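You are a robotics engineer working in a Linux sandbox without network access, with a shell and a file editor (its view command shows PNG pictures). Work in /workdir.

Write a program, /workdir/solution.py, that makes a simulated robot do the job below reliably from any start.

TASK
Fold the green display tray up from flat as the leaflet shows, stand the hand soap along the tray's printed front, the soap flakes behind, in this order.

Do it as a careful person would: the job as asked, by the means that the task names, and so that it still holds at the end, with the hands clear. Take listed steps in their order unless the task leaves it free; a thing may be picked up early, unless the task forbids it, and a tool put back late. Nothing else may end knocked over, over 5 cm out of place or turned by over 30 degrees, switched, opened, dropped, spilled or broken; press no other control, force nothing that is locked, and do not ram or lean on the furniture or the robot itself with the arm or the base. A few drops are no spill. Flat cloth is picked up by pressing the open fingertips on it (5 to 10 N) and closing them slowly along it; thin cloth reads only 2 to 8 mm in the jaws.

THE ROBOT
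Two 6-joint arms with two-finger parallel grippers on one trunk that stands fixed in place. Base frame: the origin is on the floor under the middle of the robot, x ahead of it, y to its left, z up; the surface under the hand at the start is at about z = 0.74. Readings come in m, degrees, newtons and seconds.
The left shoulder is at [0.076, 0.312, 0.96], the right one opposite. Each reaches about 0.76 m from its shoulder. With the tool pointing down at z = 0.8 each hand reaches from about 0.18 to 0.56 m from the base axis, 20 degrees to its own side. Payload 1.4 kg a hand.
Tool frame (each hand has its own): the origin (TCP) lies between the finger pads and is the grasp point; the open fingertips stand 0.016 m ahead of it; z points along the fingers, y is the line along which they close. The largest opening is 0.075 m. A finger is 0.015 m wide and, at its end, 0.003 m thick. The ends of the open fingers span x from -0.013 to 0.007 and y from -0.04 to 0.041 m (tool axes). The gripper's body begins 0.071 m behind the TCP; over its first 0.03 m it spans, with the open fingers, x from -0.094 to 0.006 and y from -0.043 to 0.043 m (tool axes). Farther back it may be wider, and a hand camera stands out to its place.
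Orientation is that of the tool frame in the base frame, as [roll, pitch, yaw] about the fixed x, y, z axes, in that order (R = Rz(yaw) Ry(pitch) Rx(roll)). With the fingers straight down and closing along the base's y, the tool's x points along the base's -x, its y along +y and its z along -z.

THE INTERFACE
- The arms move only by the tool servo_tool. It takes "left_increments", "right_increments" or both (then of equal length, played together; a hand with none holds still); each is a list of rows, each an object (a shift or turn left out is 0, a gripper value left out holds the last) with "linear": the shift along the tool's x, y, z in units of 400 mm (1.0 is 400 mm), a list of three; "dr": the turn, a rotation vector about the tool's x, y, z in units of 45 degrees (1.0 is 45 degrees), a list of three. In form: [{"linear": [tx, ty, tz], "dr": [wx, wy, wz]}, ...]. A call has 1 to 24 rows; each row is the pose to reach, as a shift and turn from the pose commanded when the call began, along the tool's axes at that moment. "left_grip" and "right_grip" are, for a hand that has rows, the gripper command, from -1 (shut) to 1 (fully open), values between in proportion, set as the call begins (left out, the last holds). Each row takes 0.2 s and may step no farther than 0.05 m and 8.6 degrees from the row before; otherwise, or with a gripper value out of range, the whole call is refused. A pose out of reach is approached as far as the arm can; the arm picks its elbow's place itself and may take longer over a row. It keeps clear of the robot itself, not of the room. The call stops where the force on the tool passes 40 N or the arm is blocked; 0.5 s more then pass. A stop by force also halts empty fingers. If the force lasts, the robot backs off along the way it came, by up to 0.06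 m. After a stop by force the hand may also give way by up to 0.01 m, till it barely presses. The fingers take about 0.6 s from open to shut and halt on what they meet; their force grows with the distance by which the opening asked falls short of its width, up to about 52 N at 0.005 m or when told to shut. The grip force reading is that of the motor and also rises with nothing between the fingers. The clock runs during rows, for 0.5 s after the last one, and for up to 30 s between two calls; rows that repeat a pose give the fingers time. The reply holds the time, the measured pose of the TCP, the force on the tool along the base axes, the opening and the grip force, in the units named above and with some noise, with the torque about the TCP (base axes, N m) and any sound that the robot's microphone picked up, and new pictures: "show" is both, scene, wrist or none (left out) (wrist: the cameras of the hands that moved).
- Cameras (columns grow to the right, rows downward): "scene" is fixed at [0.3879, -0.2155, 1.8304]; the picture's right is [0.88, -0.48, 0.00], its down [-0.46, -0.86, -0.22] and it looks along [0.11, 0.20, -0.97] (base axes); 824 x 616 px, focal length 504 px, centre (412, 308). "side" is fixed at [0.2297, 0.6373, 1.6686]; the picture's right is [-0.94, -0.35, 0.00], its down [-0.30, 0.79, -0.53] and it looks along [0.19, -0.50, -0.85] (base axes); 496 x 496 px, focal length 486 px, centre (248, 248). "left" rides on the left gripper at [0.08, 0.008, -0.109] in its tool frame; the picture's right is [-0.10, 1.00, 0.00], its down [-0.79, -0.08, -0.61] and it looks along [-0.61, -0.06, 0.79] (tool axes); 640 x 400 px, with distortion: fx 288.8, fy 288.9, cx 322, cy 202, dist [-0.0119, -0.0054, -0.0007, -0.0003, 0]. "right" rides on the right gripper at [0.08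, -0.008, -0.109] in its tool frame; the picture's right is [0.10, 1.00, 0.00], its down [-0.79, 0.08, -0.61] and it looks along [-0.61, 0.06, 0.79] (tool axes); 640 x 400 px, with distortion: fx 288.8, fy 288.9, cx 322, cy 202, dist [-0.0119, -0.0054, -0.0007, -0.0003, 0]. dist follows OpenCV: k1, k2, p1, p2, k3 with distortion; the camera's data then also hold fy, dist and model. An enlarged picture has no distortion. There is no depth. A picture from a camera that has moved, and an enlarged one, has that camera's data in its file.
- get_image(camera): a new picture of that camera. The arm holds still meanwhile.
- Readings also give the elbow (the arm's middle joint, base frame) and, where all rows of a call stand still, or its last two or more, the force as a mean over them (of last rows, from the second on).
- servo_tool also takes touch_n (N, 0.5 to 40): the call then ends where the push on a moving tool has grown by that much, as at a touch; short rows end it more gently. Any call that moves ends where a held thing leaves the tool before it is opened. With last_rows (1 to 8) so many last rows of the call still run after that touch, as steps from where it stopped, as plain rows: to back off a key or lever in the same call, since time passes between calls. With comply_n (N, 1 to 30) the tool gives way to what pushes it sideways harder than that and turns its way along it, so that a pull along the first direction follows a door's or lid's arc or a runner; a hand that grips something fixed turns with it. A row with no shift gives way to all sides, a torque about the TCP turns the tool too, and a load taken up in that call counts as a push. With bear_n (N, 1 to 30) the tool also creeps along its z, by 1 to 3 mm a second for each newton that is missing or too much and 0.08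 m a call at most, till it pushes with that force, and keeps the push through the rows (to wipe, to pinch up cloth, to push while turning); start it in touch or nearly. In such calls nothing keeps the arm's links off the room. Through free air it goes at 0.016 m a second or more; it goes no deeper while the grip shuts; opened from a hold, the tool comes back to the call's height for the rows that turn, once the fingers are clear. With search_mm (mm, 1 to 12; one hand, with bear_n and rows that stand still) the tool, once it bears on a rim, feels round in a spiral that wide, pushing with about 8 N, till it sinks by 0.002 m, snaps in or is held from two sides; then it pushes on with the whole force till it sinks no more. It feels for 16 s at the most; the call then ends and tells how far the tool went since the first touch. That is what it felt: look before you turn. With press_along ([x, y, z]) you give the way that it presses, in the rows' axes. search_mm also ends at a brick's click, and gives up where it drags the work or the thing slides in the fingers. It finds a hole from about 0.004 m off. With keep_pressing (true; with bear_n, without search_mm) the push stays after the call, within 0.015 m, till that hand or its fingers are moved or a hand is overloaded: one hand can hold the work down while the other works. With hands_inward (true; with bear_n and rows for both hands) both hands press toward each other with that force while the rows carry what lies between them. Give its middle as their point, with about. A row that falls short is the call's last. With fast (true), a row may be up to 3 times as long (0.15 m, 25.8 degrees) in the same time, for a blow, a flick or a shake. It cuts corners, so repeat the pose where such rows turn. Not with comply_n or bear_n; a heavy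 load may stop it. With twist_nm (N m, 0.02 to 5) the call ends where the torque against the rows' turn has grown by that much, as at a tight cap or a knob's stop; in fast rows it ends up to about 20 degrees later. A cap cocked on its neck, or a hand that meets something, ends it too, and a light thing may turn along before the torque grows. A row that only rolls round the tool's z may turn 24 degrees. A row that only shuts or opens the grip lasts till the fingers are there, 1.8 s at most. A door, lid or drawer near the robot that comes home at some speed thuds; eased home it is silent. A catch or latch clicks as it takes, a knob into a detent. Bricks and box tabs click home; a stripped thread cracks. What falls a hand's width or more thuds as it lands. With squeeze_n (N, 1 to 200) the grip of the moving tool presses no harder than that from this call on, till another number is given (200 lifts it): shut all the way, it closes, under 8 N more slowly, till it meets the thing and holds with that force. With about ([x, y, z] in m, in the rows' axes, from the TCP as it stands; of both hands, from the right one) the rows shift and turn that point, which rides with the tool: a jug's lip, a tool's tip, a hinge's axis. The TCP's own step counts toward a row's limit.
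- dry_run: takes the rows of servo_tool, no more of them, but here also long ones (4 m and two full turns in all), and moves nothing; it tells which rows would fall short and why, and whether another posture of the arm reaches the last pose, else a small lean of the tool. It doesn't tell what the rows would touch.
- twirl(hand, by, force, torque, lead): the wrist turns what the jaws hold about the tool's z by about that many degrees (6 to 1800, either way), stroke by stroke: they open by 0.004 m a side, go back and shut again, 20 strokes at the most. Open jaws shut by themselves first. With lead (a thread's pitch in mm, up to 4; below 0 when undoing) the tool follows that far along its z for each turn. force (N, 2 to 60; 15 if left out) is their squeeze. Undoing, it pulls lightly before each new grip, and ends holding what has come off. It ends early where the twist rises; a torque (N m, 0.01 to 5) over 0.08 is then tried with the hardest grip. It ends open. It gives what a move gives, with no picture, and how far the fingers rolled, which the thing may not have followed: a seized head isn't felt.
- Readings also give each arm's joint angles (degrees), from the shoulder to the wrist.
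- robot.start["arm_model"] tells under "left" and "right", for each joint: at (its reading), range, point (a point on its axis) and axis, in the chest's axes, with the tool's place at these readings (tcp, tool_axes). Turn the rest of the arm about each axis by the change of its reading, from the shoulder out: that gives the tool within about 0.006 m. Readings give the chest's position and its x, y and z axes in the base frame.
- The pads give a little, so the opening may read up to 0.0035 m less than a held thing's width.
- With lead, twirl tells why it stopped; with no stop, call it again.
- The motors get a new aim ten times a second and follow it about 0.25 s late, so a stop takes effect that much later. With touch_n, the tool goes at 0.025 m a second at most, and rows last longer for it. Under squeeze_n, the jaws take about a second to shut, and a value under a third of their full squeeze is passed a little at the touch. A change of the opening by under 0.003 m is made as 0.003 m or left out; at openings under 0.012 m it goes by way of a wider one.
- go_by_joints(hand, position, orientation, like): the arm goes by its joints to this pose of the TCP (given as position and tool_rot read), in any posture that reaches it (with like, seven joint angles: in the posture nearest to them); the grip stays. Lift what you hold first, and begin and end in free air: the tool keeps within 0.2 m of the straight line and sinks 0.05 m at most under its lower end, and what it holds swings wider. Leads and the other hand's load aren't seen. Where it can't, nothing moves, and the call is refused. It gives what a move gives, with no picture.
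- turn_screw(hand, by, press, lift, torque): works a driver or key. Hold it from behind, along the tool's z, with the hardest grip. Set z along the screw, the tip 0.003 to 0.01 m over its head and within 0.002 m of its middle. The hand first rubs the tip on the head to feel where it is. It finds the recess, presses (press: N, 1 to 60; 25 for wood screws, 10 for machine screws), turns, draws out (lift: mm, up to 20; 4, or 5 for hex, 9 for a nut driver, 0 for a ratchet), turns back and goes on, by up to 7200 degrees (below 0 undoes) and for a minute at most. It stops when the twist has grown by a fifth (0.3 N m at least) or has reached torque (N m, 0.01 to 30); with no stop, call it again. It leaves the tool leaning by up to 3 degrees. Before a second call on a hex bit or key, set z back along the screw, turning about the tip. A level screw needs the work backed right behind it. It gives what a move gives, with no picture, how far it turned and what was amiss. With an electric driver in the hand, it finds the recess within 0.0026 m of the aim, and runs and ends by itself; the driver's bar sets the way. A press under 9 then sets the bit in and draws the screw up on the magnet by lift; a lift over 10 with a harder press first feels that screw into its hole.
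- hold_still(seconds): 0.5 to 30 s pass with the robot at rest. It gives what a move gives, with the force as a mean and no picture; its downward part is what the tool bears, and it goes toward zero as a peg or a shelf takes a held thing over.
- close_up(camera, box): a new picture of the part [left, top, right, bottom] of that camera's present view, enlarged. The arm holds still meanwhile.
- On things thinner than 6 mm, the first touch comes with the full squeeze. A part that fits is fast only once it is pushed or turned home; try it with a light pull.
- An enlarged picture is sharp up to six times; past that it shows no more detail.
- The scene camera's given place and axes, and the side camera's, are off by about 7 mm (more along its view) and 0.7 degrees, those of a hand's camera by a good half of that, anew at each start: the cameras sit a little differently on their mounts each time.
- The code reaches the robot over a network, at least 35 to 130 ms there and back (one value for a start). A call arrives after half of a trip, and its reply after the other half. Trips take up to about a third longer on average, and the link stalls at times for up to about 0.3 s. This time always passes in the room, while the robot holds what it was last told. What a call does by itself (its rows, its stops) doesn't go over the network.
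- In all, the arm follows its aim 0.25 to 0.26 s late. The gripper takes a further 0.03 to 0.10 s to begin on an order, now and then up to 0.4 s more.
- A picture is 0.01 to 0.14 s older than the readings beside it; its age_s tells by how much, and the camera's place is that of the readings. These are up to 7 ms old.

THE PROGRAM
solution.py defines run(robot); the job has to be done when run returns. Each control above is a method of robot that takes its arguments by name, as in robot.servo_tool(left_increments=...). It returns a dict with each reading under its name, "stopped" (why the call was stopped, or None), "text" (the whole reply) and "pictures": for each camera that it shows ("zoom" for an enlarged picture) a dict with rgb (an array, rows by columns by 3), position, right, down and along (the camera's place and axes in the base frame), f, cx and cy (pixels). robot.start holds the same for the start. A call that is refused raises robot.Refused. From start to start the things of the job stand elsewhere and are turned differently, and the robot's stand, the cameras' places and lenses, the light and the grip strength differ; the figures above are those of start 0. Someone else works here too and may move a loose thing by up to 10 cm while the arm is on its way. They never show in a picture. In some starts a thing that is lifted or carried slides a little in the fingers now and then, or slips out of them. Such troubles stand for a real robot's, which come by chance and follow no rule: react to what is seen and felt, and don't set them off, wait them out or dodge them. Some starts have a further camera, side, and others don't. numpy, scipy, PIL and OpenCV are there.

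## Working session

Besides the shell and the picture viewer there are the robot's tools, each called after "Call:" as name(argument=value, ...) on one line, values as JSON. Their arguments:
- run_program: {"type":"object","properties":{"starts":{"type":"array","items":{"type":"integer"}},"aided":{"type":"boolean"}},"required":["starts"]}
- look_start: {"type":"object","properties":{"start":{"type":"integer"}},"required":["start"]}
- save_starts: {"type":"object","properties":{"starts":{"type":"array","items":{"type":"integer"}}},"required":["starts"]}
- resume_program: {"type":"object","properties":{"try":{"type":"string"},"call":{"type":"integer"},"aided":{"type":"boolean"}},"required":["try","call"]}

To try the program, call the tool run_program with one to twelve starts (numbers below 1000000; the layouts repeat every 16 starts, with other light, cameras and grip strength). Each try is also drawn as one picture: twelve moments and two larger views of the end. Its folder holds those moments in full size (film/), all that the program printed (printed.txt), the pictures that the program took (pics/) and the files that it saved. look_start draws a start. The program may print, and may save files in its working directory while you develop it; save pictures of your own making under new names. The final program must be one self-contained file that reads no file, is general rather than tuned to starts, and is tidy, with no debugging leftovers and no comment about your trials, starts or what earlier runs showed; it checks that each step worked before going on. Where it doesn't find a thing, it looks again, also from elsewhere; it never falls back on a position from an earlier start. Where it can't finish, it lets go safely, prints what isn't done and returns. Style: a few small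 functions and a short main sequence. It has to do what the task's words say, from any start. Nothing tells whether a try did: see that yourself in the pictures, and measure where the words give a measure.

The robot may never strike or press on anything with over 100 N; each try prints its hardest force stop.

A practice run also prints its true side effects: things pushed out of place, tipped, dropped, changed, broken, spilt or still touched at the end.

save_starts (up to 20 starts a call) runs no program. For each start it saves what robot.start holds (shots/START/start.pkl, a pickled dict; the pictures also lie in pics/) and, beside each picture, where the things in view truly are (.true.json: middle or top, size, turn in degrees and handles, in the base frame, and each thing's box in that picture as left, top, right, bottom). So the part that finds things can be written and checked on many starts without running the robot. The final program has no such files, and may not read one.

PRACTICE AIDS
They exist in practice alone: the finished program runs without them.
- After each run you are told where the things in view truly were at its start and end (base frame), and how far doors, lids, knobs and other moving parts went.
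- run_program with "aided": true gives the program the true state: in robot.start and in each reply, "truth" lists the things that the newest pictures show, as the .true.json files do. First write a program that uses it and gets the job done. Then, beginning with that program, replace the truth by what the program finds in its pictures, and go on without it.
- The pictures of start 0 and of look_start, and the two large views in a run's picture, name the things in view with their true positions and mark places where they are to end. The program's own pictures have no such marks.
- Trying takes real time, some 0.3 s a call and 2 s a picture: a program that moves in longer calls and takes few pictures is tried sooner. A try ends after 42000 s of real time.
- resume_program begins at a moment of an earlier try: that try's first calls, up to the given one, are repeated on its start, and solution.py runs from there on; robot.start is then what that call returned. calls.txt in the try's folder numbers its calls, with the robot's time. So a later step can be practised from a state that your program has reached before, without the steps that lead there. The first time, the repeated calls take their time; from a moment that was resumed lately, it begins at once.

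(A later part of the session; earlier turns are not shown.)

```bash
cd /workdir && cat src/f_look.py; cat src/i_main.py
```

```text
# ---------------------------------------------------------------- looking

CELL = 0.005
GRID = np.stack(np.broadcast_arrays(np.arange(0.1, 0.85, CELL)[:, None], np.arange(-0.7, 0.7, CELL), TABLE), -1)
WOBBLE = np.repeat([0.15, 0.7], 3)   # degrees by which the joints' offsets change from posture to posture


class World:
    """The two arms, by their sides, and all that has been seen of the things on the table."""

    def __init__(self, robot):
        self.robot, self.arms = robot, {side: Arm(robot, side) for side in SIGNS}
        for side, arm in self.arms.items():
            arm.other = self.arms[-side]
        self.tray, self.boxes = Tray((0.42, 0, 0)), []
        self.scene_nudge, self.scene_tints = np.zeros(6), []
        self.room, self.edge, self.looks = None, None, 0

    def things_but(self, box):
        return [self.tray] + [other for other in self.boxes if other is not box]

    def arms_in_turn(self):
        """The arms in the order in which they can leave the work: first the one that reaches across."""
        return sorted(self.arms.values(), key=lambda arm: arm.side * arm.T[1, 3])


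def cells(points):
    """Rows and columns of the grid under these points."""
    index = np.round((points - GRID[0, 0])[..., :2] / CELL).astype(int)
    return tuple(np.clip(index, 0, np.array(GRID.shape[:2]) - 1).T)


def smooth(image, radius):
    disc = cv2.getStructuringElement(cv2.MORPH_ELLIPSE, (2 * round(radius / CELL) + 1,) * 2).astype(np.float32)
    return cv2.filter2D(image.astype(np.float32), -1, disc / disc.sum())


def depth_in(mask):
    """How far each cell lies inside a region of the grid."""
    return cv2.distanceTransform(np.pad(mask.astype(np.uint8), 1), cv2.DIST_L2, 5)[1:-1, 1:-1] * CELL


def aim_camera(arm, point, facing, tilt, distance):
    """Put the hand's camera at a distance from a point, toward an azimuth on the arm's side and tilted from above."""
    toward = rot(Z, facing * arm.side) @ X
    R = rot(np.cross(Z, toward), tilt - 18) @ np.c_[toward, np.cross(toward, Z), -Z]
    eye = point + distance * (sind(tilt) * toward + cosd(tilt) * Z)
    T = pose(R, eye - R @ arm.eye[:3, 3])
    T[:3, 3] = np.clip(T[:3, 3], (0.25, -0.6, TABLE + CLEAR), (0.52, 0.6, 2))
    arm.go(T, grip=OPEN, squeeze_n=200)


def snap(arm):
    return arm.picture().without(arm.parts()[:3] + arm.other.parts())


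def scene_picture(world):
    picture = Picture(world.robot.get_image(camera='scene')['pictures']['scene'], world.scene_tints)
    picture.nudge = world.scene_nudge
    return picture.without(world.arms[1].parts() + world.arms[-1].parts())


def standing_parts(world):
    return [face for face in world.tray.faces() if face[:, 2].max() > TABLE + 0.02]


def edge_on_parts(tray, picture):
    """The standing panels that show a near camera little but their cut edges."""
    parts = []
    for P, face in zip(tray.T @ panel_poses(tray.angles), tray.faces()):
        if face[:, 2].max() > TABLE + 0.02 and abs(apply(inv(P), picture.T[:3, 3])[2]) < 0.03:
            parts.append(np.r_[face + 0.005 * P[:3, 2], face - 0.005 * P[:3, 2]])
    return parts


def sighting(world, picture, thing):
    """A thing and a picture in which whatever may cover its outline counts as hidden."""
    def nearer(part):
        return np.linalg.norm(part.mean(0) - picture.T[:3, 3]) < np.linalg.norm((thing.T - picture.T)[:3, 3])

    parts = [box.corners() for box in world.boxes if box is not thing
             and (thing.kind in ('tray', box.kind) or nearer(box.corners()))]
    if thing.kind != 'tray':
        parts += filter(nearer, standing_parts(world))
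    return picture.without(parts), thing


def sightings_of(world, pictures, *things):
    """All pairs of pictures and things, but for the pale boxes in pictures that are too bright."""
    return [sighting(world, picture, thing) for picture in pictures for thing in things
            if thing.kind == 'tray' or not picture.dazzled]


def overview(world):
    """Pictures of the whole table, from the fixed camera and from the hands, each time from other places."""
    world.looks += 1
    for arm in world.arms_in_turn():
        arm.offset[:] = arm.usual_offset
        arm.travel(ASIDE, 0.21, grip=OPEN, squeeze_n=200)
    pictures = [scene_picture(world)]
    for arm in world.arms.values():
        for x, y, facing, tilt in ((0.38, 0.55, 105, 12), (0.45, 0.42, 170, 25), (0.45, 0.25, 110, 25)):
            aim_camera(arm, np.array([x, y * arm.side, TABLE]), facing + 15 * (world.looks % 3 - 1), tilt, 0.43)
            pictures.append(snap(arm))
    return pictures


# the tray

def search_tray(world, pictures):
    """Look for the tray all over the middle of the table."""
    tray, guesses = world.tray, []
    for y, turn in itertools.product((0, 0.15, -0.15), (0, 60, -60)):
        guess = copy.deepcopy(tray)
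        guess.place[:] = 0.42, y, tray.place[2] + turn
        guesses.append((search(guess, pictures, Unknowns((guess.place, (0.05, 0.05, 25)))), guess.place))
    place = max(guesses, key=lambda guess: guess[0])[1]
    tray.place[:] = *place[:2], tray.place[2] + wrap(place[2] - tray.place[2], 180)


def calibrate(world, scene):
    """Find from several views of the blank and of the fingers what the cameras' and joints' readings are off by."""
    tray, views = world.tray, []
    for arm in world.arms.values():
        own = []
        for y, *view in ((0.05, 60, 35, 0.38), (0.08, 100, 22, 0.33), (0.03, 140, 40, 0.4), (0, 100, 45, 0.42)):
            aim_camera(arm, tray.T[:3, 3] + y * arm.side * Y, *view)
            own.append(arm.picture())
        arm.mount_error[:], arm.offset[:] = 0, 0
        fit([(picture, Fingers(arm)) for picture in own], Unknowns((arm.mount_error, np.repeat([0.004, 0.4], 3))),
            (30, 20, 10, 5, 3))
        own = [picture.without(apply(picture.T @ inv(arm.eye), part) for part in hand_parts(OPEN)[:3]) for picture in own]
        unknowns = Unknowns((arm.offset, (1, 0.5, 0.6, 2, 2, 2)))
        search(tray, own, unknowns)
        fit(sightings_of(world, own, tray), unknowns, (20, 10, 5))
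        views += own
    unknowns = Unknowns((tray.place, (0.02, 0.02, 2)), (scene.nudge, np.repeat([0.007, 0.7], 3)),
                        *[(arm.offset, (1, 0.5, 0.5, 2, 2, 2)) for arm in world.arms.values()],
                        *[(picture.nudge, np.repeat([0.001, 0.2], 3)) for picture in views])
    share = fit(sightings_of(world, views + [scene], tray), unknowns, (8, 4, 3))
    note('calibrated', round(share, 2), *[arm.offset.round(1) for arm in world.arms.values()])
    if share < 0.75:
        unknowns.set(0 * unknowns.x)
        raise Trouble('the views of the blank do not agree')
    for arm in world.arms.values():
        arm.usual_offset = arm.offset.copy()
    return views


def track_tray(world, pictures):
    """Find how the last work has left the tray; tells whether it is seen well."""
    tray, guesses = world.tray, []
    change = np.array([tray.hoped.get(flap, angle) for flap, angle in zip(FLAPS, tray.angles)]) - tray.angles
    doubt = np.array([6 + abs(turn) / 5 if flap in tray.hoped else 0 for flap, turn in zip(FLAPS, change)])
    pictures = [sighting(world, picture, tray)[0] for picture in pictures]
    for share in (1, 0.5, 0) if tray.hoped else (1,):
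        guess = copy.deepcopy(tray)
        guess.angles += change * share
        if guesses:
            guess.place[:] = max(guesses, key=lambda guess: guess[0])[1].place
        search(guess, pictures, Unknowns((guess.place, (0.02, 0.02, 6)), (guess.angles, doubt)))
        unknowns = Unknowns((guess.place, (0.005, 0.005, 2)), (guess.angles, 2 + doubt / 2),
                            *[(picture.nudge, np.repeat([0.001, 0.2], 3)) for picture in pictures])
        score = fit([(picture, guess) for picture in pictures], unknowns, (8, 5, 3)) + 0.02 * share
        guesses.append((score - 0.3 * (guess.angles.max() > 170), guess))
        for picture in pictures:
            picture.nudge[:] = 0
    score, guess = max(guesses, key=lambda guess: guess[0])
    note('  tracked', np.round([g[0] for g in guesses], 2)) if score < 0.9 else 0
    if score > 0.7:
        tray.place, tray.angles, tray.hoped = guess.place, guess.angles, {}
        for end, crease in itertools.product(SIGNS, ('top', 'inner')):
            if tray.clicks.get(end) and tray['outer', end] > 80:    # green on green shows too little of these
                tray.angles[FLAPS.index((crease, end))] = 90
    return score > 0.7


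def printed_share(tray, side, picture):
    """How much of a wall's outer face is not green, or NaN where the picture does not show that face."""
    wall = tray.T @ panel_poses(tray.angles)[1 + FLAPS.index(('wall', side))]
    if -unit(apply(inv(wall), picture.T[:3, 3]) - side * HALF_WIDTH * X)[2] < 0.2:
        return np.nan
    points = cuboid(side * (HALF_WIDTH + np.arange(0.009, 0.044, 0.001)), np.arange(-0.09, 0.09, 0.001), [-CARD / 2])
    green = picture.shows('tray', apply(wall, points))
    return 1 - np.nanmean(green) if np.isfinite(green).mean() > 0.7 else np.nan


def find_front(world):
    """Look at both long walls from outside: the printed one is the front."""
    world.looks += 1
    printed = {side: [] for side in SIGNS}
    for arm, side in itertools.product(world.arms.values(), SIGNS):
        outward = wrap(world.tray.place[2] + 90 - 90 * side) * arm.side
        if 0 < outward < 180:
            aim_camera(arm, world.tray.T[:3, 3], np.clip(outward, 75, 140) + 8 * (world.looks % 3 - 1), 50, 0.36)
            printed[side].append(printed_share(world.tray, side, peek(world, [arm], world.tray)))
    shares = {side: np.nanmax(printed[side] + [0]) for side in SIGNS}
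    front = max(shares, key=shares.get)
    note('  print', {k: np.round(v, 3) for k, v in printed.items()})
    if shares[front] > 0.02 + 2 * shares[-front]:
        world.tray.front = front


# the boxes and the table

def seen_share(kind, points, pictures):
    shown = np.array([picture.shows(kind, at) for picture in pictures for at in points])
    return np.nansum(shown, 0), np.isfinite(shown).sum(0)


def find_boxes(world, pictures):
    """Add the boxes that are missing: where their colour shows from all sides and their outline fits."""
    pictures = [picture for picture in pictures if not picture.dazzled]
    for kind, count in COUNTS.items():
        known = [box.corners() for box in world.boxes] + standing_parts(world)
        shown, seen = seen_share(kind, [GRID + SIZES[kind][2] * h * Z for h in (0.15, 0.6, 1)],
                                 [picture.without(known) for picture in pictures])
        likely, found = smooth(shown, 0.02) / (smooth(seen, 0.02) + 0.5), []
        while sum(box.kind == kind for box in world.boxes) < count and likely.max() > 0.6:
            spot = GRID.reshape(-1, 3)[likely.argmax()]
            likely[np.linalg.norm(GRID - spot, axis=-1) < SIZES[kind][1] - 0.004] = 0
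            found.append(Box(kind, standing(kind, *spot[:2], 0)))
            world.boxes.append(found[-1])
        for box in found:
            fit_box(world, box, pictures)
        for box in found:
            if fit_box(world, box, pictures) < 0.75 and fit_box(world, box, close_views(world, box) or pictures, True) < 0.7:
                world.boxes.remove(box)


def close_views(world, box):
    arm, pictures = world.arms[1 if box.T[1, 3] > 0 else -1], []
    arm.other.travel(ASIDE)
    for facing in (175, 105):
        aim_camera(arm, box.T[:3, 3], facing, 25, 0.38)
        pictures.append(snap(arm))
    return [picture for picture in pictures if not picture.dazzled]


def fit_box(world, box, pictures, widely=False):
    """Try a box in all turns near where it seems to be; tells what share of its outline fits at best."""
    sightings, (x, y), guesses = sightings_of(world, pictures, box), box.T[:2, 3], []
    for turn in range(0, 180, 30):
        box.give_to(None, standing(box.kind, x, y, turn))
        if widely:
            search(box, [picture for picture, _ in sightings], Unknowns((box.shift, sliding(0.02, 15))))
        guesses.append((fit(sightings, Unknowns((box.shift, sliding(0.008, 15))), (10, 6, 4)), box.T))
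    share, T = max(guesses, key=lambda guess: guess[0])
    note('  box', box.kind, T[:2, 3], '%.2f' % share, widely)
    box.give_to(None, T)
    return share


def sliding(distance, degrees):
    return distance, distance, 0, 0, 0, degrees


def still_there(world, box, pictures):
    core = apply(box.T, cuboid(*[np.linspace(-0.3, 0.3, 4)] * 3) * box.size)
    shown, seen = seen_share(box.kind, [core], [picture for picture, _ in sightings_of(world, pictures, box)])
    note('  there', box.kind, box.T[:2, 3], shown.sum(), seen.sum()) if shown.sum() < 0.8 * seen.sum() else 0
    return shown.sum() >= 0.6 * seen.sum() - 5


def map_table(world, pictures):
    """Find how far each spot is from the table's edges and from the leaflet, and where its near edge runs."""
    pictures = [picture.without(box.corners() for box in world.boxes) for picture in pictures]
    (plain, seen), (green, _) = (seen_share(kind, [GRID], pictures) for kind in ('table', 'tray'))
    for box in world.boxes:
        under = gaps(GRID, box) < 0.01
        plain[under] = seen[under] = 1
    plain = smooth(plain + green, 0.015) > 0.75 * smooth(seen, 0.015)
    outlines = cv2.findContours(plain.astype(np.uint8), cv2.RETR_EXTERNAL, cv2.CHAIN_APPROX_NONE)[0]
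    table = cv2.fillPoly(np.zeros(plain.shape, np.uint8), [max(outlines, key=cv2.contourArea)], 1)
    world.room = depth_in(table)
    world.edge = GRID[np.argmax(table[:, np.abs(GRID[0, :, 1]) < 0.4].mean(1) > 0.7), 0, 0]


# keeping up

def explore(world):
    """Find the blank, the boxes and the table, and learn the robot's own errors."""
    pictures = overview(world)
    search_tray(world, pictures)
    fit([(pictures[0], world.tray)], Unknowns((world.tray.place, (0.01, 0.01, 3))), (10, 6, 3))
    pictures += calibrate(world, pictures[0])
    world.boxes = []
    find_boxes(world, pictures)
    map_table(world, pictures)


def survey(world):
    """With both hands clear, look the tray and the boxes over; what is not where it was is looked for everywhere."""
    for _ in range(3):
        for arm in world.arms_in_turn():
            arm.offset[:] = arm.usual_offset
            aim_camera(arm, world.tray.T[:3, 3] + 0.07 * arm.side * Y, 100, 42, 0.42)
        pictures = [snap(arm) for arm in world.arms.values()]
        if track_tray(world, pictures):
            break
        search_tray(world, overview(world))
        world.tray.hoped = dict(zip(FLAPS, world.tray.angles)) | world.tray.hoped
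    else:
        raise Trouble('the tray cannot be made out')
    pictures.append(scene_picture(world))
    world.boxes = [box for box in world.boxes if still_there(world, box, pictures)]
    for _ in range(3):
        if len(world.boxes) < sum(COUNTS.values()):
            find_boxes(world, pictures + overview(world))


def peek(world, arms, *things):
    """Check from near by that things are where they were, and take up the small errors that show."""
    pictures, pairs = [], []
    for arm in arms:
        arm.offset[:] = arm.usual_offset
        picture = snap(arm)
        pictures.append(picture.without(edge_on_parts(world.tray, picture)))
        pairs.append((arm.offset, WOBBLE))
    for thing in things:
        if thing is world.tray:
            pairs += [(thing.place, (0.003, 0.003, 1)), (thing.angles, 2)]
        else:
            pairs += [(thing.shift, (0.004, 0.002, 0.004, 2, 6, 2) if thing.holder in arms else sliding(0.008, 8))]
    unknowns, sightings = Unknowns(*pairs), sightings_of(world, pictures, *things)
    if sightings and fit(sightings, unknowns, (32, 16, 8, 5)) < 0.6:
        unknowns.set(0 * unknowns.x)
        world.boxes = [box for box in world.boxes if box not in things or box.holder in arms]
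        raise Trouble(f'the {things[0].kind} is not where it was')
    return pictures[0]


# ---------------------------------------------------------------- the job

TRIES = 20


def walls_are_up(world):
    return all(wall_is_up(world.tray, side) for side in SIGNS)


def front_is_known(world):
    return world.tray.front


def ears_are_in(world, end):
    return all(world.tray['ear', side, end] > EAR_IN for side in SIGNS)


def end_is_closed(world, end):
    """Whether an end's outer wall has stayed upright since its tabs were heard, or its inner wall seen, to go down."""
    tray = world.tray
    return (end in tray.clicks and tray['outer', end] > 80
            and (tray.clicks[end] or tray['top', end] + tray['inner', end] > 155))


def end_is_home(world, end):
    return end in world.tray.pressed


JOB = [('raise the long walls', walls_are_up, raise_wall),
       ('find the printed front', front_is_known, find_front),
       ('fold the left ears in', ears_are_in, fold_ears, 1),
       ('fold the right ears in', ears_are_in, fold_ears, -1),
       ('roll the left end over', end_is_closed, close_end, 1),
       ('press the left end home', end_is_home, press_home, 1),
       ('roll the right end over', end_is_closed, close_end, -1),
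       ('press the right end home', end_is_home, press_home, -1)]
JOB += [(f'stand {kind} box {k + 1} in the tray', in_berth, stand_in_tray, kind, k)
        for kind, count in COUNTS.items() for k in range(count)]


def let_go(world, arm):
    """Stand a box that is still held on the table, open the hand and lift it off the work."""
    arm.contact = TIP * Z
    for box in [box for box in world.boxes if box.holder is arm]:
        spot = next(free_spots(world, arm, box), None)
        if arm.width > box.size[1] - 0.008 and spot is not None:
            flip = 180 * (abs(wrap(yaw_of(spot) - yaw_of(box.T))) > 90)
            set_down(world, arm, box, spot @ pose(rot(Z, flip)))
        else:
            world.boxes.remove(box)
    arm.load = 0
    arm.swing(arm.q, grip=min(arm.width + 0.02, OPEN), squeeze_n=200, hold=2)
    back = arm.solve(arm.T @ pose(p=-0.04 * Z), arm.q, lever=0.05)[0]
    arm.swing(*arm.lifted(back, 0.1))


def attempt(world, step, *arguments):
    """Carry out a step; tells whether it went without trouble. After trouble both hands let go."""
    try:
        step(world, *arguments)
        return True
    except (Trouble, world.robot.Refused) as trouble:
        print('Trouble:', trouble)
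    arms = [] if step is let_go else world.arms_in_turn()
    for _ in range(3):
        arms = [arm for arm in arms if not attempt(world, let_go, arm)]
    return False


def next_step(world):
    return next((entry for entry in JOB if not entry[1](world, *entry[3:])), None)


def work(world):
    """Look the work over and do the first thing that is not done, until all is or one thing will not go."""
    tries = dict.fromkeys(JOB, 0)
    while any(attempt(world, survey) for _ in range(2)) and (entry := next_step(world)) and tries[entry] < TRIES:
        tries[entry] += 1
        note('==', entry[0])
        attempt(world, *entry[2:])


def run(robot):
    world = World(robot)
    for arm in world.arms.values():
        arm.get_in_step()
    if any(attempt(world, explore) for _ in range(4)):
        work(world)
    undone = JOB[JOB.index(next_step(world)):] if next_step(world) else []
    print('Not done: ' + '; '.join(entry[0] for entry in undone) if undone else 'The tray is folded and filled.')
```

```bash
cd /workdir && cat src/g_boxes.py; cat dev/dbg.py; cat mk.sh
```

```text
# ---------------------------------------------------------------- moving boxes

SQUEEZE, GRIP_DEPTH = 18, 0.023
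WEIGHTS = {'soap': 1.2, 'flakes': 2.2}
TRUNK = 0.15    # no part of a hand may come nearer to the robot than this x


def astride(hinge, way, x, z, lean=0.0, finger=0.0, pitch=0.0):
    """The tool closing across a hinge (x outward), leaning inward and pitched toward its camera.

    The point between the fingertips that is `finger` outward of their middle comes to lie at x and z.
    """
    R = rot(Y, -lean) @ rot(X, -way * pitch) @ np.c_[way * Y, way * X, -Z]
    return hinge @ pose(R, (x, 0, z) - R @ (0, way * finger, TIP))


def can_reach(arm, poses, things=(), width=OPEN):
    """Whether the arm reaches all these poses clear of the trunk, of the table and of these things."""
    for T in poses:
        q, miss = arm.posture(T)
        if miss > 0.001:
            return False
        fingers, hand = arm.parts(q, width)[:2], arm.parts(q)[2:6]
        if (np.vstack(hand)[:, [0, 2]] < (TRUNK, TABLE + 0.02)).any():
            return False
        if things and (clearance(fingers, things) < 0.003 or clearance(hand, things) < 0.012):
            return False
    return True


class Grasp:
    """A way to take a box from above. One that leans across the jaws tilts the box as they shut."""

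    def __init__(self, box, turn, pitch, lean):
        self.box, self.turn, self.pitch, self.lean = box, turn, pitch, lean
        self.width = box.size[1] if turn % 180 else box.size[0]
        self.cost = abs(pitch) + 6 * abs(lean) + 25 * (self.width > box.size[1])
        self.hold = astride(pose(rot(Z, turn)), 1, 0, box.size[2] / 2 - GRIP_DEPTH, 0, 0, pitch)

    def at(self, back=0.0):
        x, z = self.lean / 8000 - back * sind(self.lean), back * cosd(self.lean) - abs(self.lean) / 10000
        frame = self.box.T @ pose(rot(Z, self.turn))
        return astride(frame, 1, x, self.box.size[2] / 2 - GRIP_DEPTH + z, self.lean, 0, self.pitch)


def grasps(world, box):
    """The arms and grasps that can take a box where it stands, the nearer arm and the most upright grasps first."""
    choices = itertools.product((90, -90, 0, 180), (0, 15, 30, 45, 55, 65, -15, -30), (0, 8, -8))
    choices = sorted((Grasp(box, *choice) for choice in choices), key=lambda grasp: grasp.cost)
    for side in sorted(SIGNS, key=lambda side: -side * box.T[1, 3]):
        arm = world.arms[side]
        for grasp in choices:
            if grasp.width < OPEN - 0.01 and can_reach(arm, [grasp.at(), grasp.at(0.05)], world.things_but(box)):
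                yield arm, grasp


def rise_needed(parts, things):
    """By how much some parts have to be lifted to be well clear of the table and of these things."""
    for rise in np.arange(-0.15, 0.2, 0.005):
        if np.vstack(parts)[:, 2].min() + rise > TABLE + 0.02 and clearance([p + rise * Z for p in parts], things) > 0.02:
            break
    return rise


def hover(world, box, goal):
    """A box's pose above a goal, clear of what stands round it."""
    corners = apply(goal @ inv(box.T), box.corners())
    return raised(goal, rise_needed([corners], world.things_but(box)))


def can_put(world, arm, grasp, goal):
    poses = [T @ grasp.hold for T in (goal, hover(world, grasp.box, goal))]
    return can_reach(arm, poses, world.things_but(grasp.box), grasp.width + 0.014)


def take(world, arm, grasp):
    box = grasp.box
    arm.other.travel(ASIDE)
    arm.go(grasp.at(0.055), grip=OPEN)
    peek(world, [arm], box)
    arm.settle(grasp.at(0.035))
    arm.glide(grasp.at(), pace=(0.008, 6))
    if arm.lag @ arm.T[:3, 2] < -0.012:
        raise Trouble('the fingers did not get round a box')
    arm.glide(hold=5, grip=0, squeeze_n=SQUEEZE)
    note('  grip', grasp.turn, grasp.pitch, grasp.lean, arm.width)
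    if abs(arm.width - grasp.width) > 0.005:
        raise Trouble('a box was not gripped squarely')
    box.give_to(arm, arm.T @ inv(grasp.hold))
    arm.load = WEIGHTS[box.kind]


def carry(world, arm, box, goal):
    """Take the held box to above a goal, no higher than the things on the way ask for."""
    things, T = world.things_but(box), hover(world, box, goal) @ inv(box.local)
    start, end = arm.aim + arm.offset, arm.posture(T, lever=0.05)[0]
    way, heights = [start + (end - start) * s for s in np.linspace(0, 1, 15)], []
    for q in way:
        tool = arm.chain(q)[0]
        parts = arm.parts(q)[:6] + [apply(tool @ inv(arm.T), box.corners())]
        heights.append(tool[2, 3] - TABLE + rise_needed(parts, things))
    heights = [max(heights[max(k - 1, 0):k + 2]) for k in range(len(way))]
    arm.swing(*arm.lifted(start, heights[0])[1:], *[arm.lifted(q, h)[-1] for q, h in zip(way, heights)], end)


def steer(arm, box, goal, **options):
    """Move the held box to a pose."""
    if arm.width < box.size[1] - 0.008:
        raise Trouble('a box slipped from the fingers')
    arm.glide(goal @ inv(box.local), **options)


def release(arm, box, holder):
    box.give_to(holder)
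    arm.load, T = 0, arm.target
    arm.glide(hold=2, grip=min(arm.width + 0.016, OPEN), squeeze_n=200)
    arm.swing(*arm.lifted(arm.aim + arm.offset, T[2, 3] - TABLE + 0.055)[1:])


def set_down(world, arm, box, goal):
    """Stand the held box on the table."""
    carry(world, arm, box, goal)
    with contextlib.suppress(Trouble):
        peek(world, [arm], box)
    steer(arm, box, raised(goal, -0.002), pace=(0.005, 4))
    release(arm, box, None)
    box.give_to(None, goal)


def free_spots(world, arm, box, free=None):
    """Poses on the open table for a box, with its long side toward the arm, the handiest first.

    With `free`, each cell's distance from the work, they lie near the box; without it, near the tray.
    """
    near = box.T[:3, 3]
    if free is None:
        free, near = gaps(GRID, world.tray) - 0.05, (0.45, 0.25 * arm.side, TABLE)
    radius = np.linalg.norm(box.size[:2]) / 2
    outward = GRID[..., :2] - arm.points[0, :2]
    reach = np.linalg.norm(outward, axis=-1)
    space = np.min([gaps(GRID, other) for other in world.things_but(box)], 0)
    spare = np.minimum.reduce([world.room - 0.012, free, space - 0.03]) - radius
    cost = (np.linalg.norm(GRID - near, axis=-1) / 3 + 3 * np.maximum(np.abs(reach - 0.37) - 0.08, 0)
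            - 2 * np.minimum(spare, 0.02) + 10 * (spare < 0))
    for _ in range(6):
        k = np.unravel_index(cost.argmin(), cost.shape)
        if spare[k] >= 0:
            yield standing(box.kind, *GRID[k][:2], np.degrees(np.arctan2(*outward[k][::-1])))
        cost[np.linalg.norm(GRID - GRID[k], axis=-1) < 0.04] += 1


def move_aside(world, box, free=None):
    """Stand a box where it is out of the way and easy to take again; tells whether there was a way to."""
    for arm, grasp in itertools.islice(grasps(world, box), 12):
        for spot, turn in itertools.product(free_spots(world, arm, box, free), (0, 180)):
            if can_put(world, arm, grasp, spot @ pose(rot(Z, turn))):
                note('  aside', box.kind, box.T[:2, 3], spot[:2, 3])
                take(world, arm, grasp)
                set_down(world, arm, box, spot @ pose(rot(Z, turn)))
                return True
    return False


def turn_box(world, box):
    """Draw one end of a far box that stands broadside round with a finger's pad; tells whether there was a way to."""
    arm, others = world.arms[1 if box.T[1, 3] > 0 else -1], world.things_but(box)
    along, across = apply(inv(box.T), arm.points[0])[:2]
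    foot = pose(rot(Z, np.copysign(90, -across)), -box.size[2] / 2 * Z)     # x away from the arm, y along the box

    def at(way, x, y):
        hinge = box.T @ foot @ pose(rot(Z, 90 + 28 * way), (x, way * (y - box.size[0] / 2), 0))
        return astride(hinge, 1, 0, 0.05, 0, -way * OPEN / 2, 55)

    def turned(way):
        return apply(box.T @ foot @ pose(rot(Z, -45 * way), way * 0.09 * Y) @ inv(box.T @ foot), box.corners())

    def merit(way):
        return np.minimum(world.room[cells(turned(way))], 0.03).mean() - 0.08 * way * along * np.sign(across)

    for way in sorted(SIGNS, key=merit, reverse=True):
        start, end = at(way, -0.015, -0.02), at(way, -0.05, 0.13)
        if clearance([turned(way)], others) > 0.01 and can_reach(arm, [raised(start, 0.09), start, end], others):
            arm.other.travel(ASIDE)
            arm.go(raised(start, 0.09), grip=OPEN)
            peek(world, [arm], box)
            arm.settle(at(way, -0.015, -0.02), 0.002)
            arm.glide(at(way, -0.015, 0.008), at(way, -0.05, 0.13), at(way, -0.07, 0.115), pace=(0.006, 6))
            world.boxes.remove(box)
            return True
    return False


# ---------------------------------------------------------------- filling the tray

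# Each berth, in millimetres toward the front and along the tray: where the box passes its neighbours' tops,
# where it passes the walls' tops, and where it is pushed to.
SHELF = {'soap': [((26, -61), (26, -61), (36, -71)), ((26, 4), (26, -2), (36, -8)), ((26, 67), (26, 59), (36, 65))],
         'flakes': [((-32, 45), (-24, 45), (-28, 55)), ((-32, -53), (-24, -45), (-28, -50))]}


def berth(tray, kind, k, stage=-1):
    """Where a box belongs: the soap along the front, the flakes behind."""
    x, y = np.array(SHELF[kind][k][stage]) / 1000
    return tray.T @ pose(rot(Z, 90), (x * tray.front, y, CARD + SIZES[kind][2] / 2))


def in_berth(world, kind, k):
    """The box that stands in a berth, if there is one."""
    goal = berth(world.tray, kind, k)
    for box in world.boxes:
        if box.kind == kind and apart(box.T, goal)[0] < 0.015 and abs(wrap(yaw_of(box.T) - yaw_of(goal), 180)) < 10:
            return box


def stand_in_tray(world, kind, k):
    """Put the nearest free box of a kind into a berth; one that cannot go there in one move is brought nearer."""
    tray, placed = world.tray, [in_berth(world, kind, j) for j in range(COUNTS[kind])]
    boxes = [box for box in world.boxes if box.kind == kind and box not in placed]
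    for box in sorted(boxes, key=lambda box: apart(box.T, tray.T)[0]):
        for (arm, grasp), turn in itertools.product(itertools.islice(grasps(world, box), 12), (0, 180)):
            if can_put(world, arm, grasp, berth(tray, kind, k, 1) @ pose(rot(Z, turn))):
                take(world, arm, grasp)
                return lower_in(world, arm, box, lambda stage: berth(tray, kind, k, stage) @ pose(rot(Z, turn)))
        if move_aside(world, box):
            return
    if not any(turn_box(world, box) for box in boxes):
        raise Trouble(f'no more {kind} can be found and taken')


def lower_in(world, arm, box, goal):
    """While the other hand watches, lower the held box well clear of its neighbours and the walls; then push it up to them."""
    def lower(stage, height):
        steer(arm, box, raised(goal(stage), height), pace=(0.006, 4))
        note('  lag', (arm.lag * 1000).round(1))
        if arm.lag[2] > 0.008:
            raise Trouble('a box caught on the way into the tray')
        arm.settle(within=0.002)

    carry(world, arm, box, goal(0))
    aim_camera(arm.other, raised(world.tray.T, 0.06)[:3, 3] - 0.04 * arm.side * Y, 95, 52, 0.45)
    peek(world, [arm, arm.other], world.tray, box)
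    steer(arm, box, hover(world, box, goal(0)))
    lower(0, WALL + 0.009)
    lower(1, WALL + 0.007)
    peek(world, [arm, arm.other], world.tray, box)
    lower(1, WALL + 0.005)
    lower(1, 0.005)
    steer(arm, box, raised(goal(2), 0.003), pace=(0.003, 4))
    steer(arm, box, raised(goal(2), -0.003), pace=(0.003, 4))
    release(arm, box, world.tray)
    box.give_to(world.tray, blend(goal(2), goal(1), 0.2))


np.set_printoptions(precision=4, suppress=True, linewidth=200)
import pickle,os,time
HANDS=('left','right'); SIDE={'left':1,'right':-1}
import builtins
LOG=[True]
def print(*a,**k):
    if RECORD:
        with open('log.txt','a') as f: builtins.print(*a,file=f)
    if not RECORD or str(a[0]).startswith(('Not done','The tray is')): builtins.print(*a,**k)
def note(*a): print(*a)
def ints(v): return ','.join('%d'%round(x) for x in v)
def tr(r):
    t=r['truth']; return t['things'] if isinstance(t,dict) else t
def true_place(t):
    x=[x for x in t if x['name']=='green display tray'][0]
    return [*x['centre'][:2],(x['yaw']+180)%180-90]
def true_boxes(t):
    return [Box(k,pose(rot(Z,x['yaw']),x['centre'])) for x in t if x['name'].endswith('box') for k in ['soap' if 'hand' in x['name'] else 'flakes']]
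def box_error(b,B):
    t=min([c for c in B if c.kind==b.kind] or [b],key=lambda c:apart(c.T,b.T)[0])
    return np.r_[(b.T-t.T)[:3,3]*1000,wrap(yaw_of(b.T)-yaw_of(t.T),180)].round(1)
def record(n,name,k,r):
    if not RECORD: return
    if isinstance(r,dict):
        r=dict(r); P=r['pictures']={c:dict(p) for c,p in r.get('pictures',{}).items()}
        for c,p in P.items(): cv2.imwrite('c%03d.png'%n,np.asarray(p.pop('rgb'),np.uint8)[...,::-1])
    with open('replies.pkl','ab') as f: pickle.dump((n,name,k,r),f)
RECORD=True
class Counted:
    def __init__(s,robot,n=0): s.__dict__.update(r=robot,n=n,start=robot.start,Refused=robot.Refused,truth={},last=None)
    def __getattr__(s,name):
        f=getattr(s.r,name)
        def call(**k):
            s.n+=1
            try: r=f(**k)
            except s.Refused as e: record(s.n,name,k,str(e)); raise
            record(s.n,name,k,r)
            if r.get('truth'):
                s.last=tr(r)
                for x in s.last:
                    if not x['name'].endswith('box'): s.truth[x['name']]=x
            return r
        return call
def flapname(n,front):
    w=n.split()[3:]; s={'front':front,'back':-front}; e={'left':-front,'right':front}
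    if w[0] in s: return ('wall',s[w[0]])
    if w[-1]=='ear': return ('ear',s[w[1]],e[w[0]])
    return ({'outer':'outer','wall':'top','inner':'inner'}[w[1]],e[w[0]])
def short(f): return f[0][0].upper()+''.join('+' if k>0 else '-' for k in f[1:])
def true_tray(world):
    t=world.robot.truth; x=t.get('green display tray')
    if not x: return None
    y=x['yaw']+90; ref=world.tray.place[2]; T=Tray([*x['centre'][:2],ref+wrap(y-ref,180)]); T.front=-1 if abs(wrap(y-ref))<90 else 1
    for x in t.values():
        if 'now' in x: T.angles[FLAPS.index(flapname(x['name'],T.front))]=x['now']
    return T
def state(world):
    t,T=world.tray,true_tray(world); s='%.3f,%.3f,%.0f'%tuple(t.place)
    if T: s+=' err %.0f,%.0f,%.1f'%tuple((t.place-T.place)*(1000,1000,1))
    for f in FLAPS:
        if abs(t[f])>=3 or T and abs(T[f])>=3: s+=' %s%.0f'%(short(f),t[f])+('/%.0f'%T[f] if T else '')
    return s
def save(world,tag):
    if not RECORD: return
    st=dict(n=world.robot.n,world={k:v for k,v in world.__dict__.items() if k!='robot'})
    robots=[a.__dict__.pop('robot') for a in world.arms.values()]; rep=[a.__dict__.pop('reply',None) for a in world.arms.values()]
    pickle.dump(st,open(tag+'.pkl','wb'))
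    for a,r,q in zip(world.arms.values(),robots,rep): a.robot,a.reply=r,q
class Un(pickle.Unpickler):
    def find_class(s,m,n): return globals()[n] if n in('Arm','Tray','Box') else super().find_class(m,n)
def restore(robot,path):
    st=Un(open('/workdir/runs/'+path+'.pkl','rb')).load(); w=World.__new__(World); w.__dict__.update(st['world']); w.robot=Counted(robot,st['n'])
    for a in w.arms.values(): a.robot=w.robot; a.__dict__.setdefault('tints',[])
    w.__dict__.setdefault('scene_tints',[])
    w.tray.__dict__.setdefault('clicks',{e:2 for e in SIGNS if w.tray['outer',e]>80})
    return w
import sys,types
_m=sys.modules['solmod']=types.ModuleType('solmod')
for _c in (Arm,Tray,Box): _c.__module__='solmod'; setattr(_m,_c.__name__,_c)
_survey,_peek,_fit,_run,_explore,_steer=survey,peek,fit,run,explore,steer
T0=time.time()
def survey(world):
    save(world,'pre%d'%world.robot.n); n=world.robot.n
    _survey(world); B=true_boxes(world.robot.last or [])
    print('[%d] %ds'%(n,time.time()-T0),state(world),*[b.kind[0]+str(box_error(b,B)) for b in world.boxes if B and b.holder])
def explore(world):
    _explore(world); print('edge %.3f'%world.edge,*[b.kind[0]+str(b.T[:2,3].round(2)) for b in world.boxes]); world.robot.n
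SHARE=0
def fit(*a):
    global SHARE
    SHARE=_fit(*a); return SHARE
def peek(world,arms,*things):
    arm=arms[0]
    n=world.robot.n+1; p0=world.tray.place.copy(); b0=[t.shift.copy() for t in things if t.kind!='tray']
    try: return _peek(world,arms,*things)
    finally:
        d=(apply(arm.T,TIP*Z)-apply(arm.chain(arm.reading+arm.usual_offset)[0],TIP*Z))*1000
        print('  pk',n,arm.name[0],'%.2f'%SHARE,'tip',ints(d),*(['T',ints((world.tray.place-p0)*(1000,1000,1))] if world.tray in things else []),*[t.kind[0]+' '+ints((t.shift-b)*np.repeat([1000,1],3)) for t,b in zip([t for t in things if t.kind!='tray'],b0)])
RESUME=None; UNTIL=None
def pick(robot,names):
    if isinstance(names,str): return names
    def miss(name):
        w=restore(robot,name); return sum(np.abs(a.chain(a.reading)[0][:3,3]-robot.start[a.name+'_position']).sum() for a in w.arms.values())
    name=min(names,key=miss); print('resumed',name,'%.4f'%miss(name)); return name
def run(robot):
    if RESUME: return work(restore(robot,pick(robot,RESUME)))
    RECORD and pickle.dump(robot.start,open('start.pkl','wb')); _run(Counted(robot))
MAXT=[8]; MAXN=1400
_attempt,_next_step=attempt,next_step
class Enough(Exception): pass
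def attempt(world,step,*a):
    if MAXT[0]<=0 and step not in (let_go,survey) or world.robot.__dict__.get('n',0)>MAXN: raise Enough
    if UNTIL and step not in (let_go,survey,explore) and eval(UNTIL): raise Enough
    ok=_attempt(world,step,*a)
    if not ok and step is not let_go: MAXT[0]-=1
    return ok
_run2=run
def run(robot):
    try: _run2(robot)
    except Enough: print('Not done: cut off by the development cap')
#!/bin/bash
cd /workdir; cat src/*.py dev/dbg.py > solution.py; for l in "$@"; do if [ -f "$l" ]; then cat "$l"; else echo "$l"; fi >> solution.py; done; python3 -c "exec(open('solution.py').read())"
```

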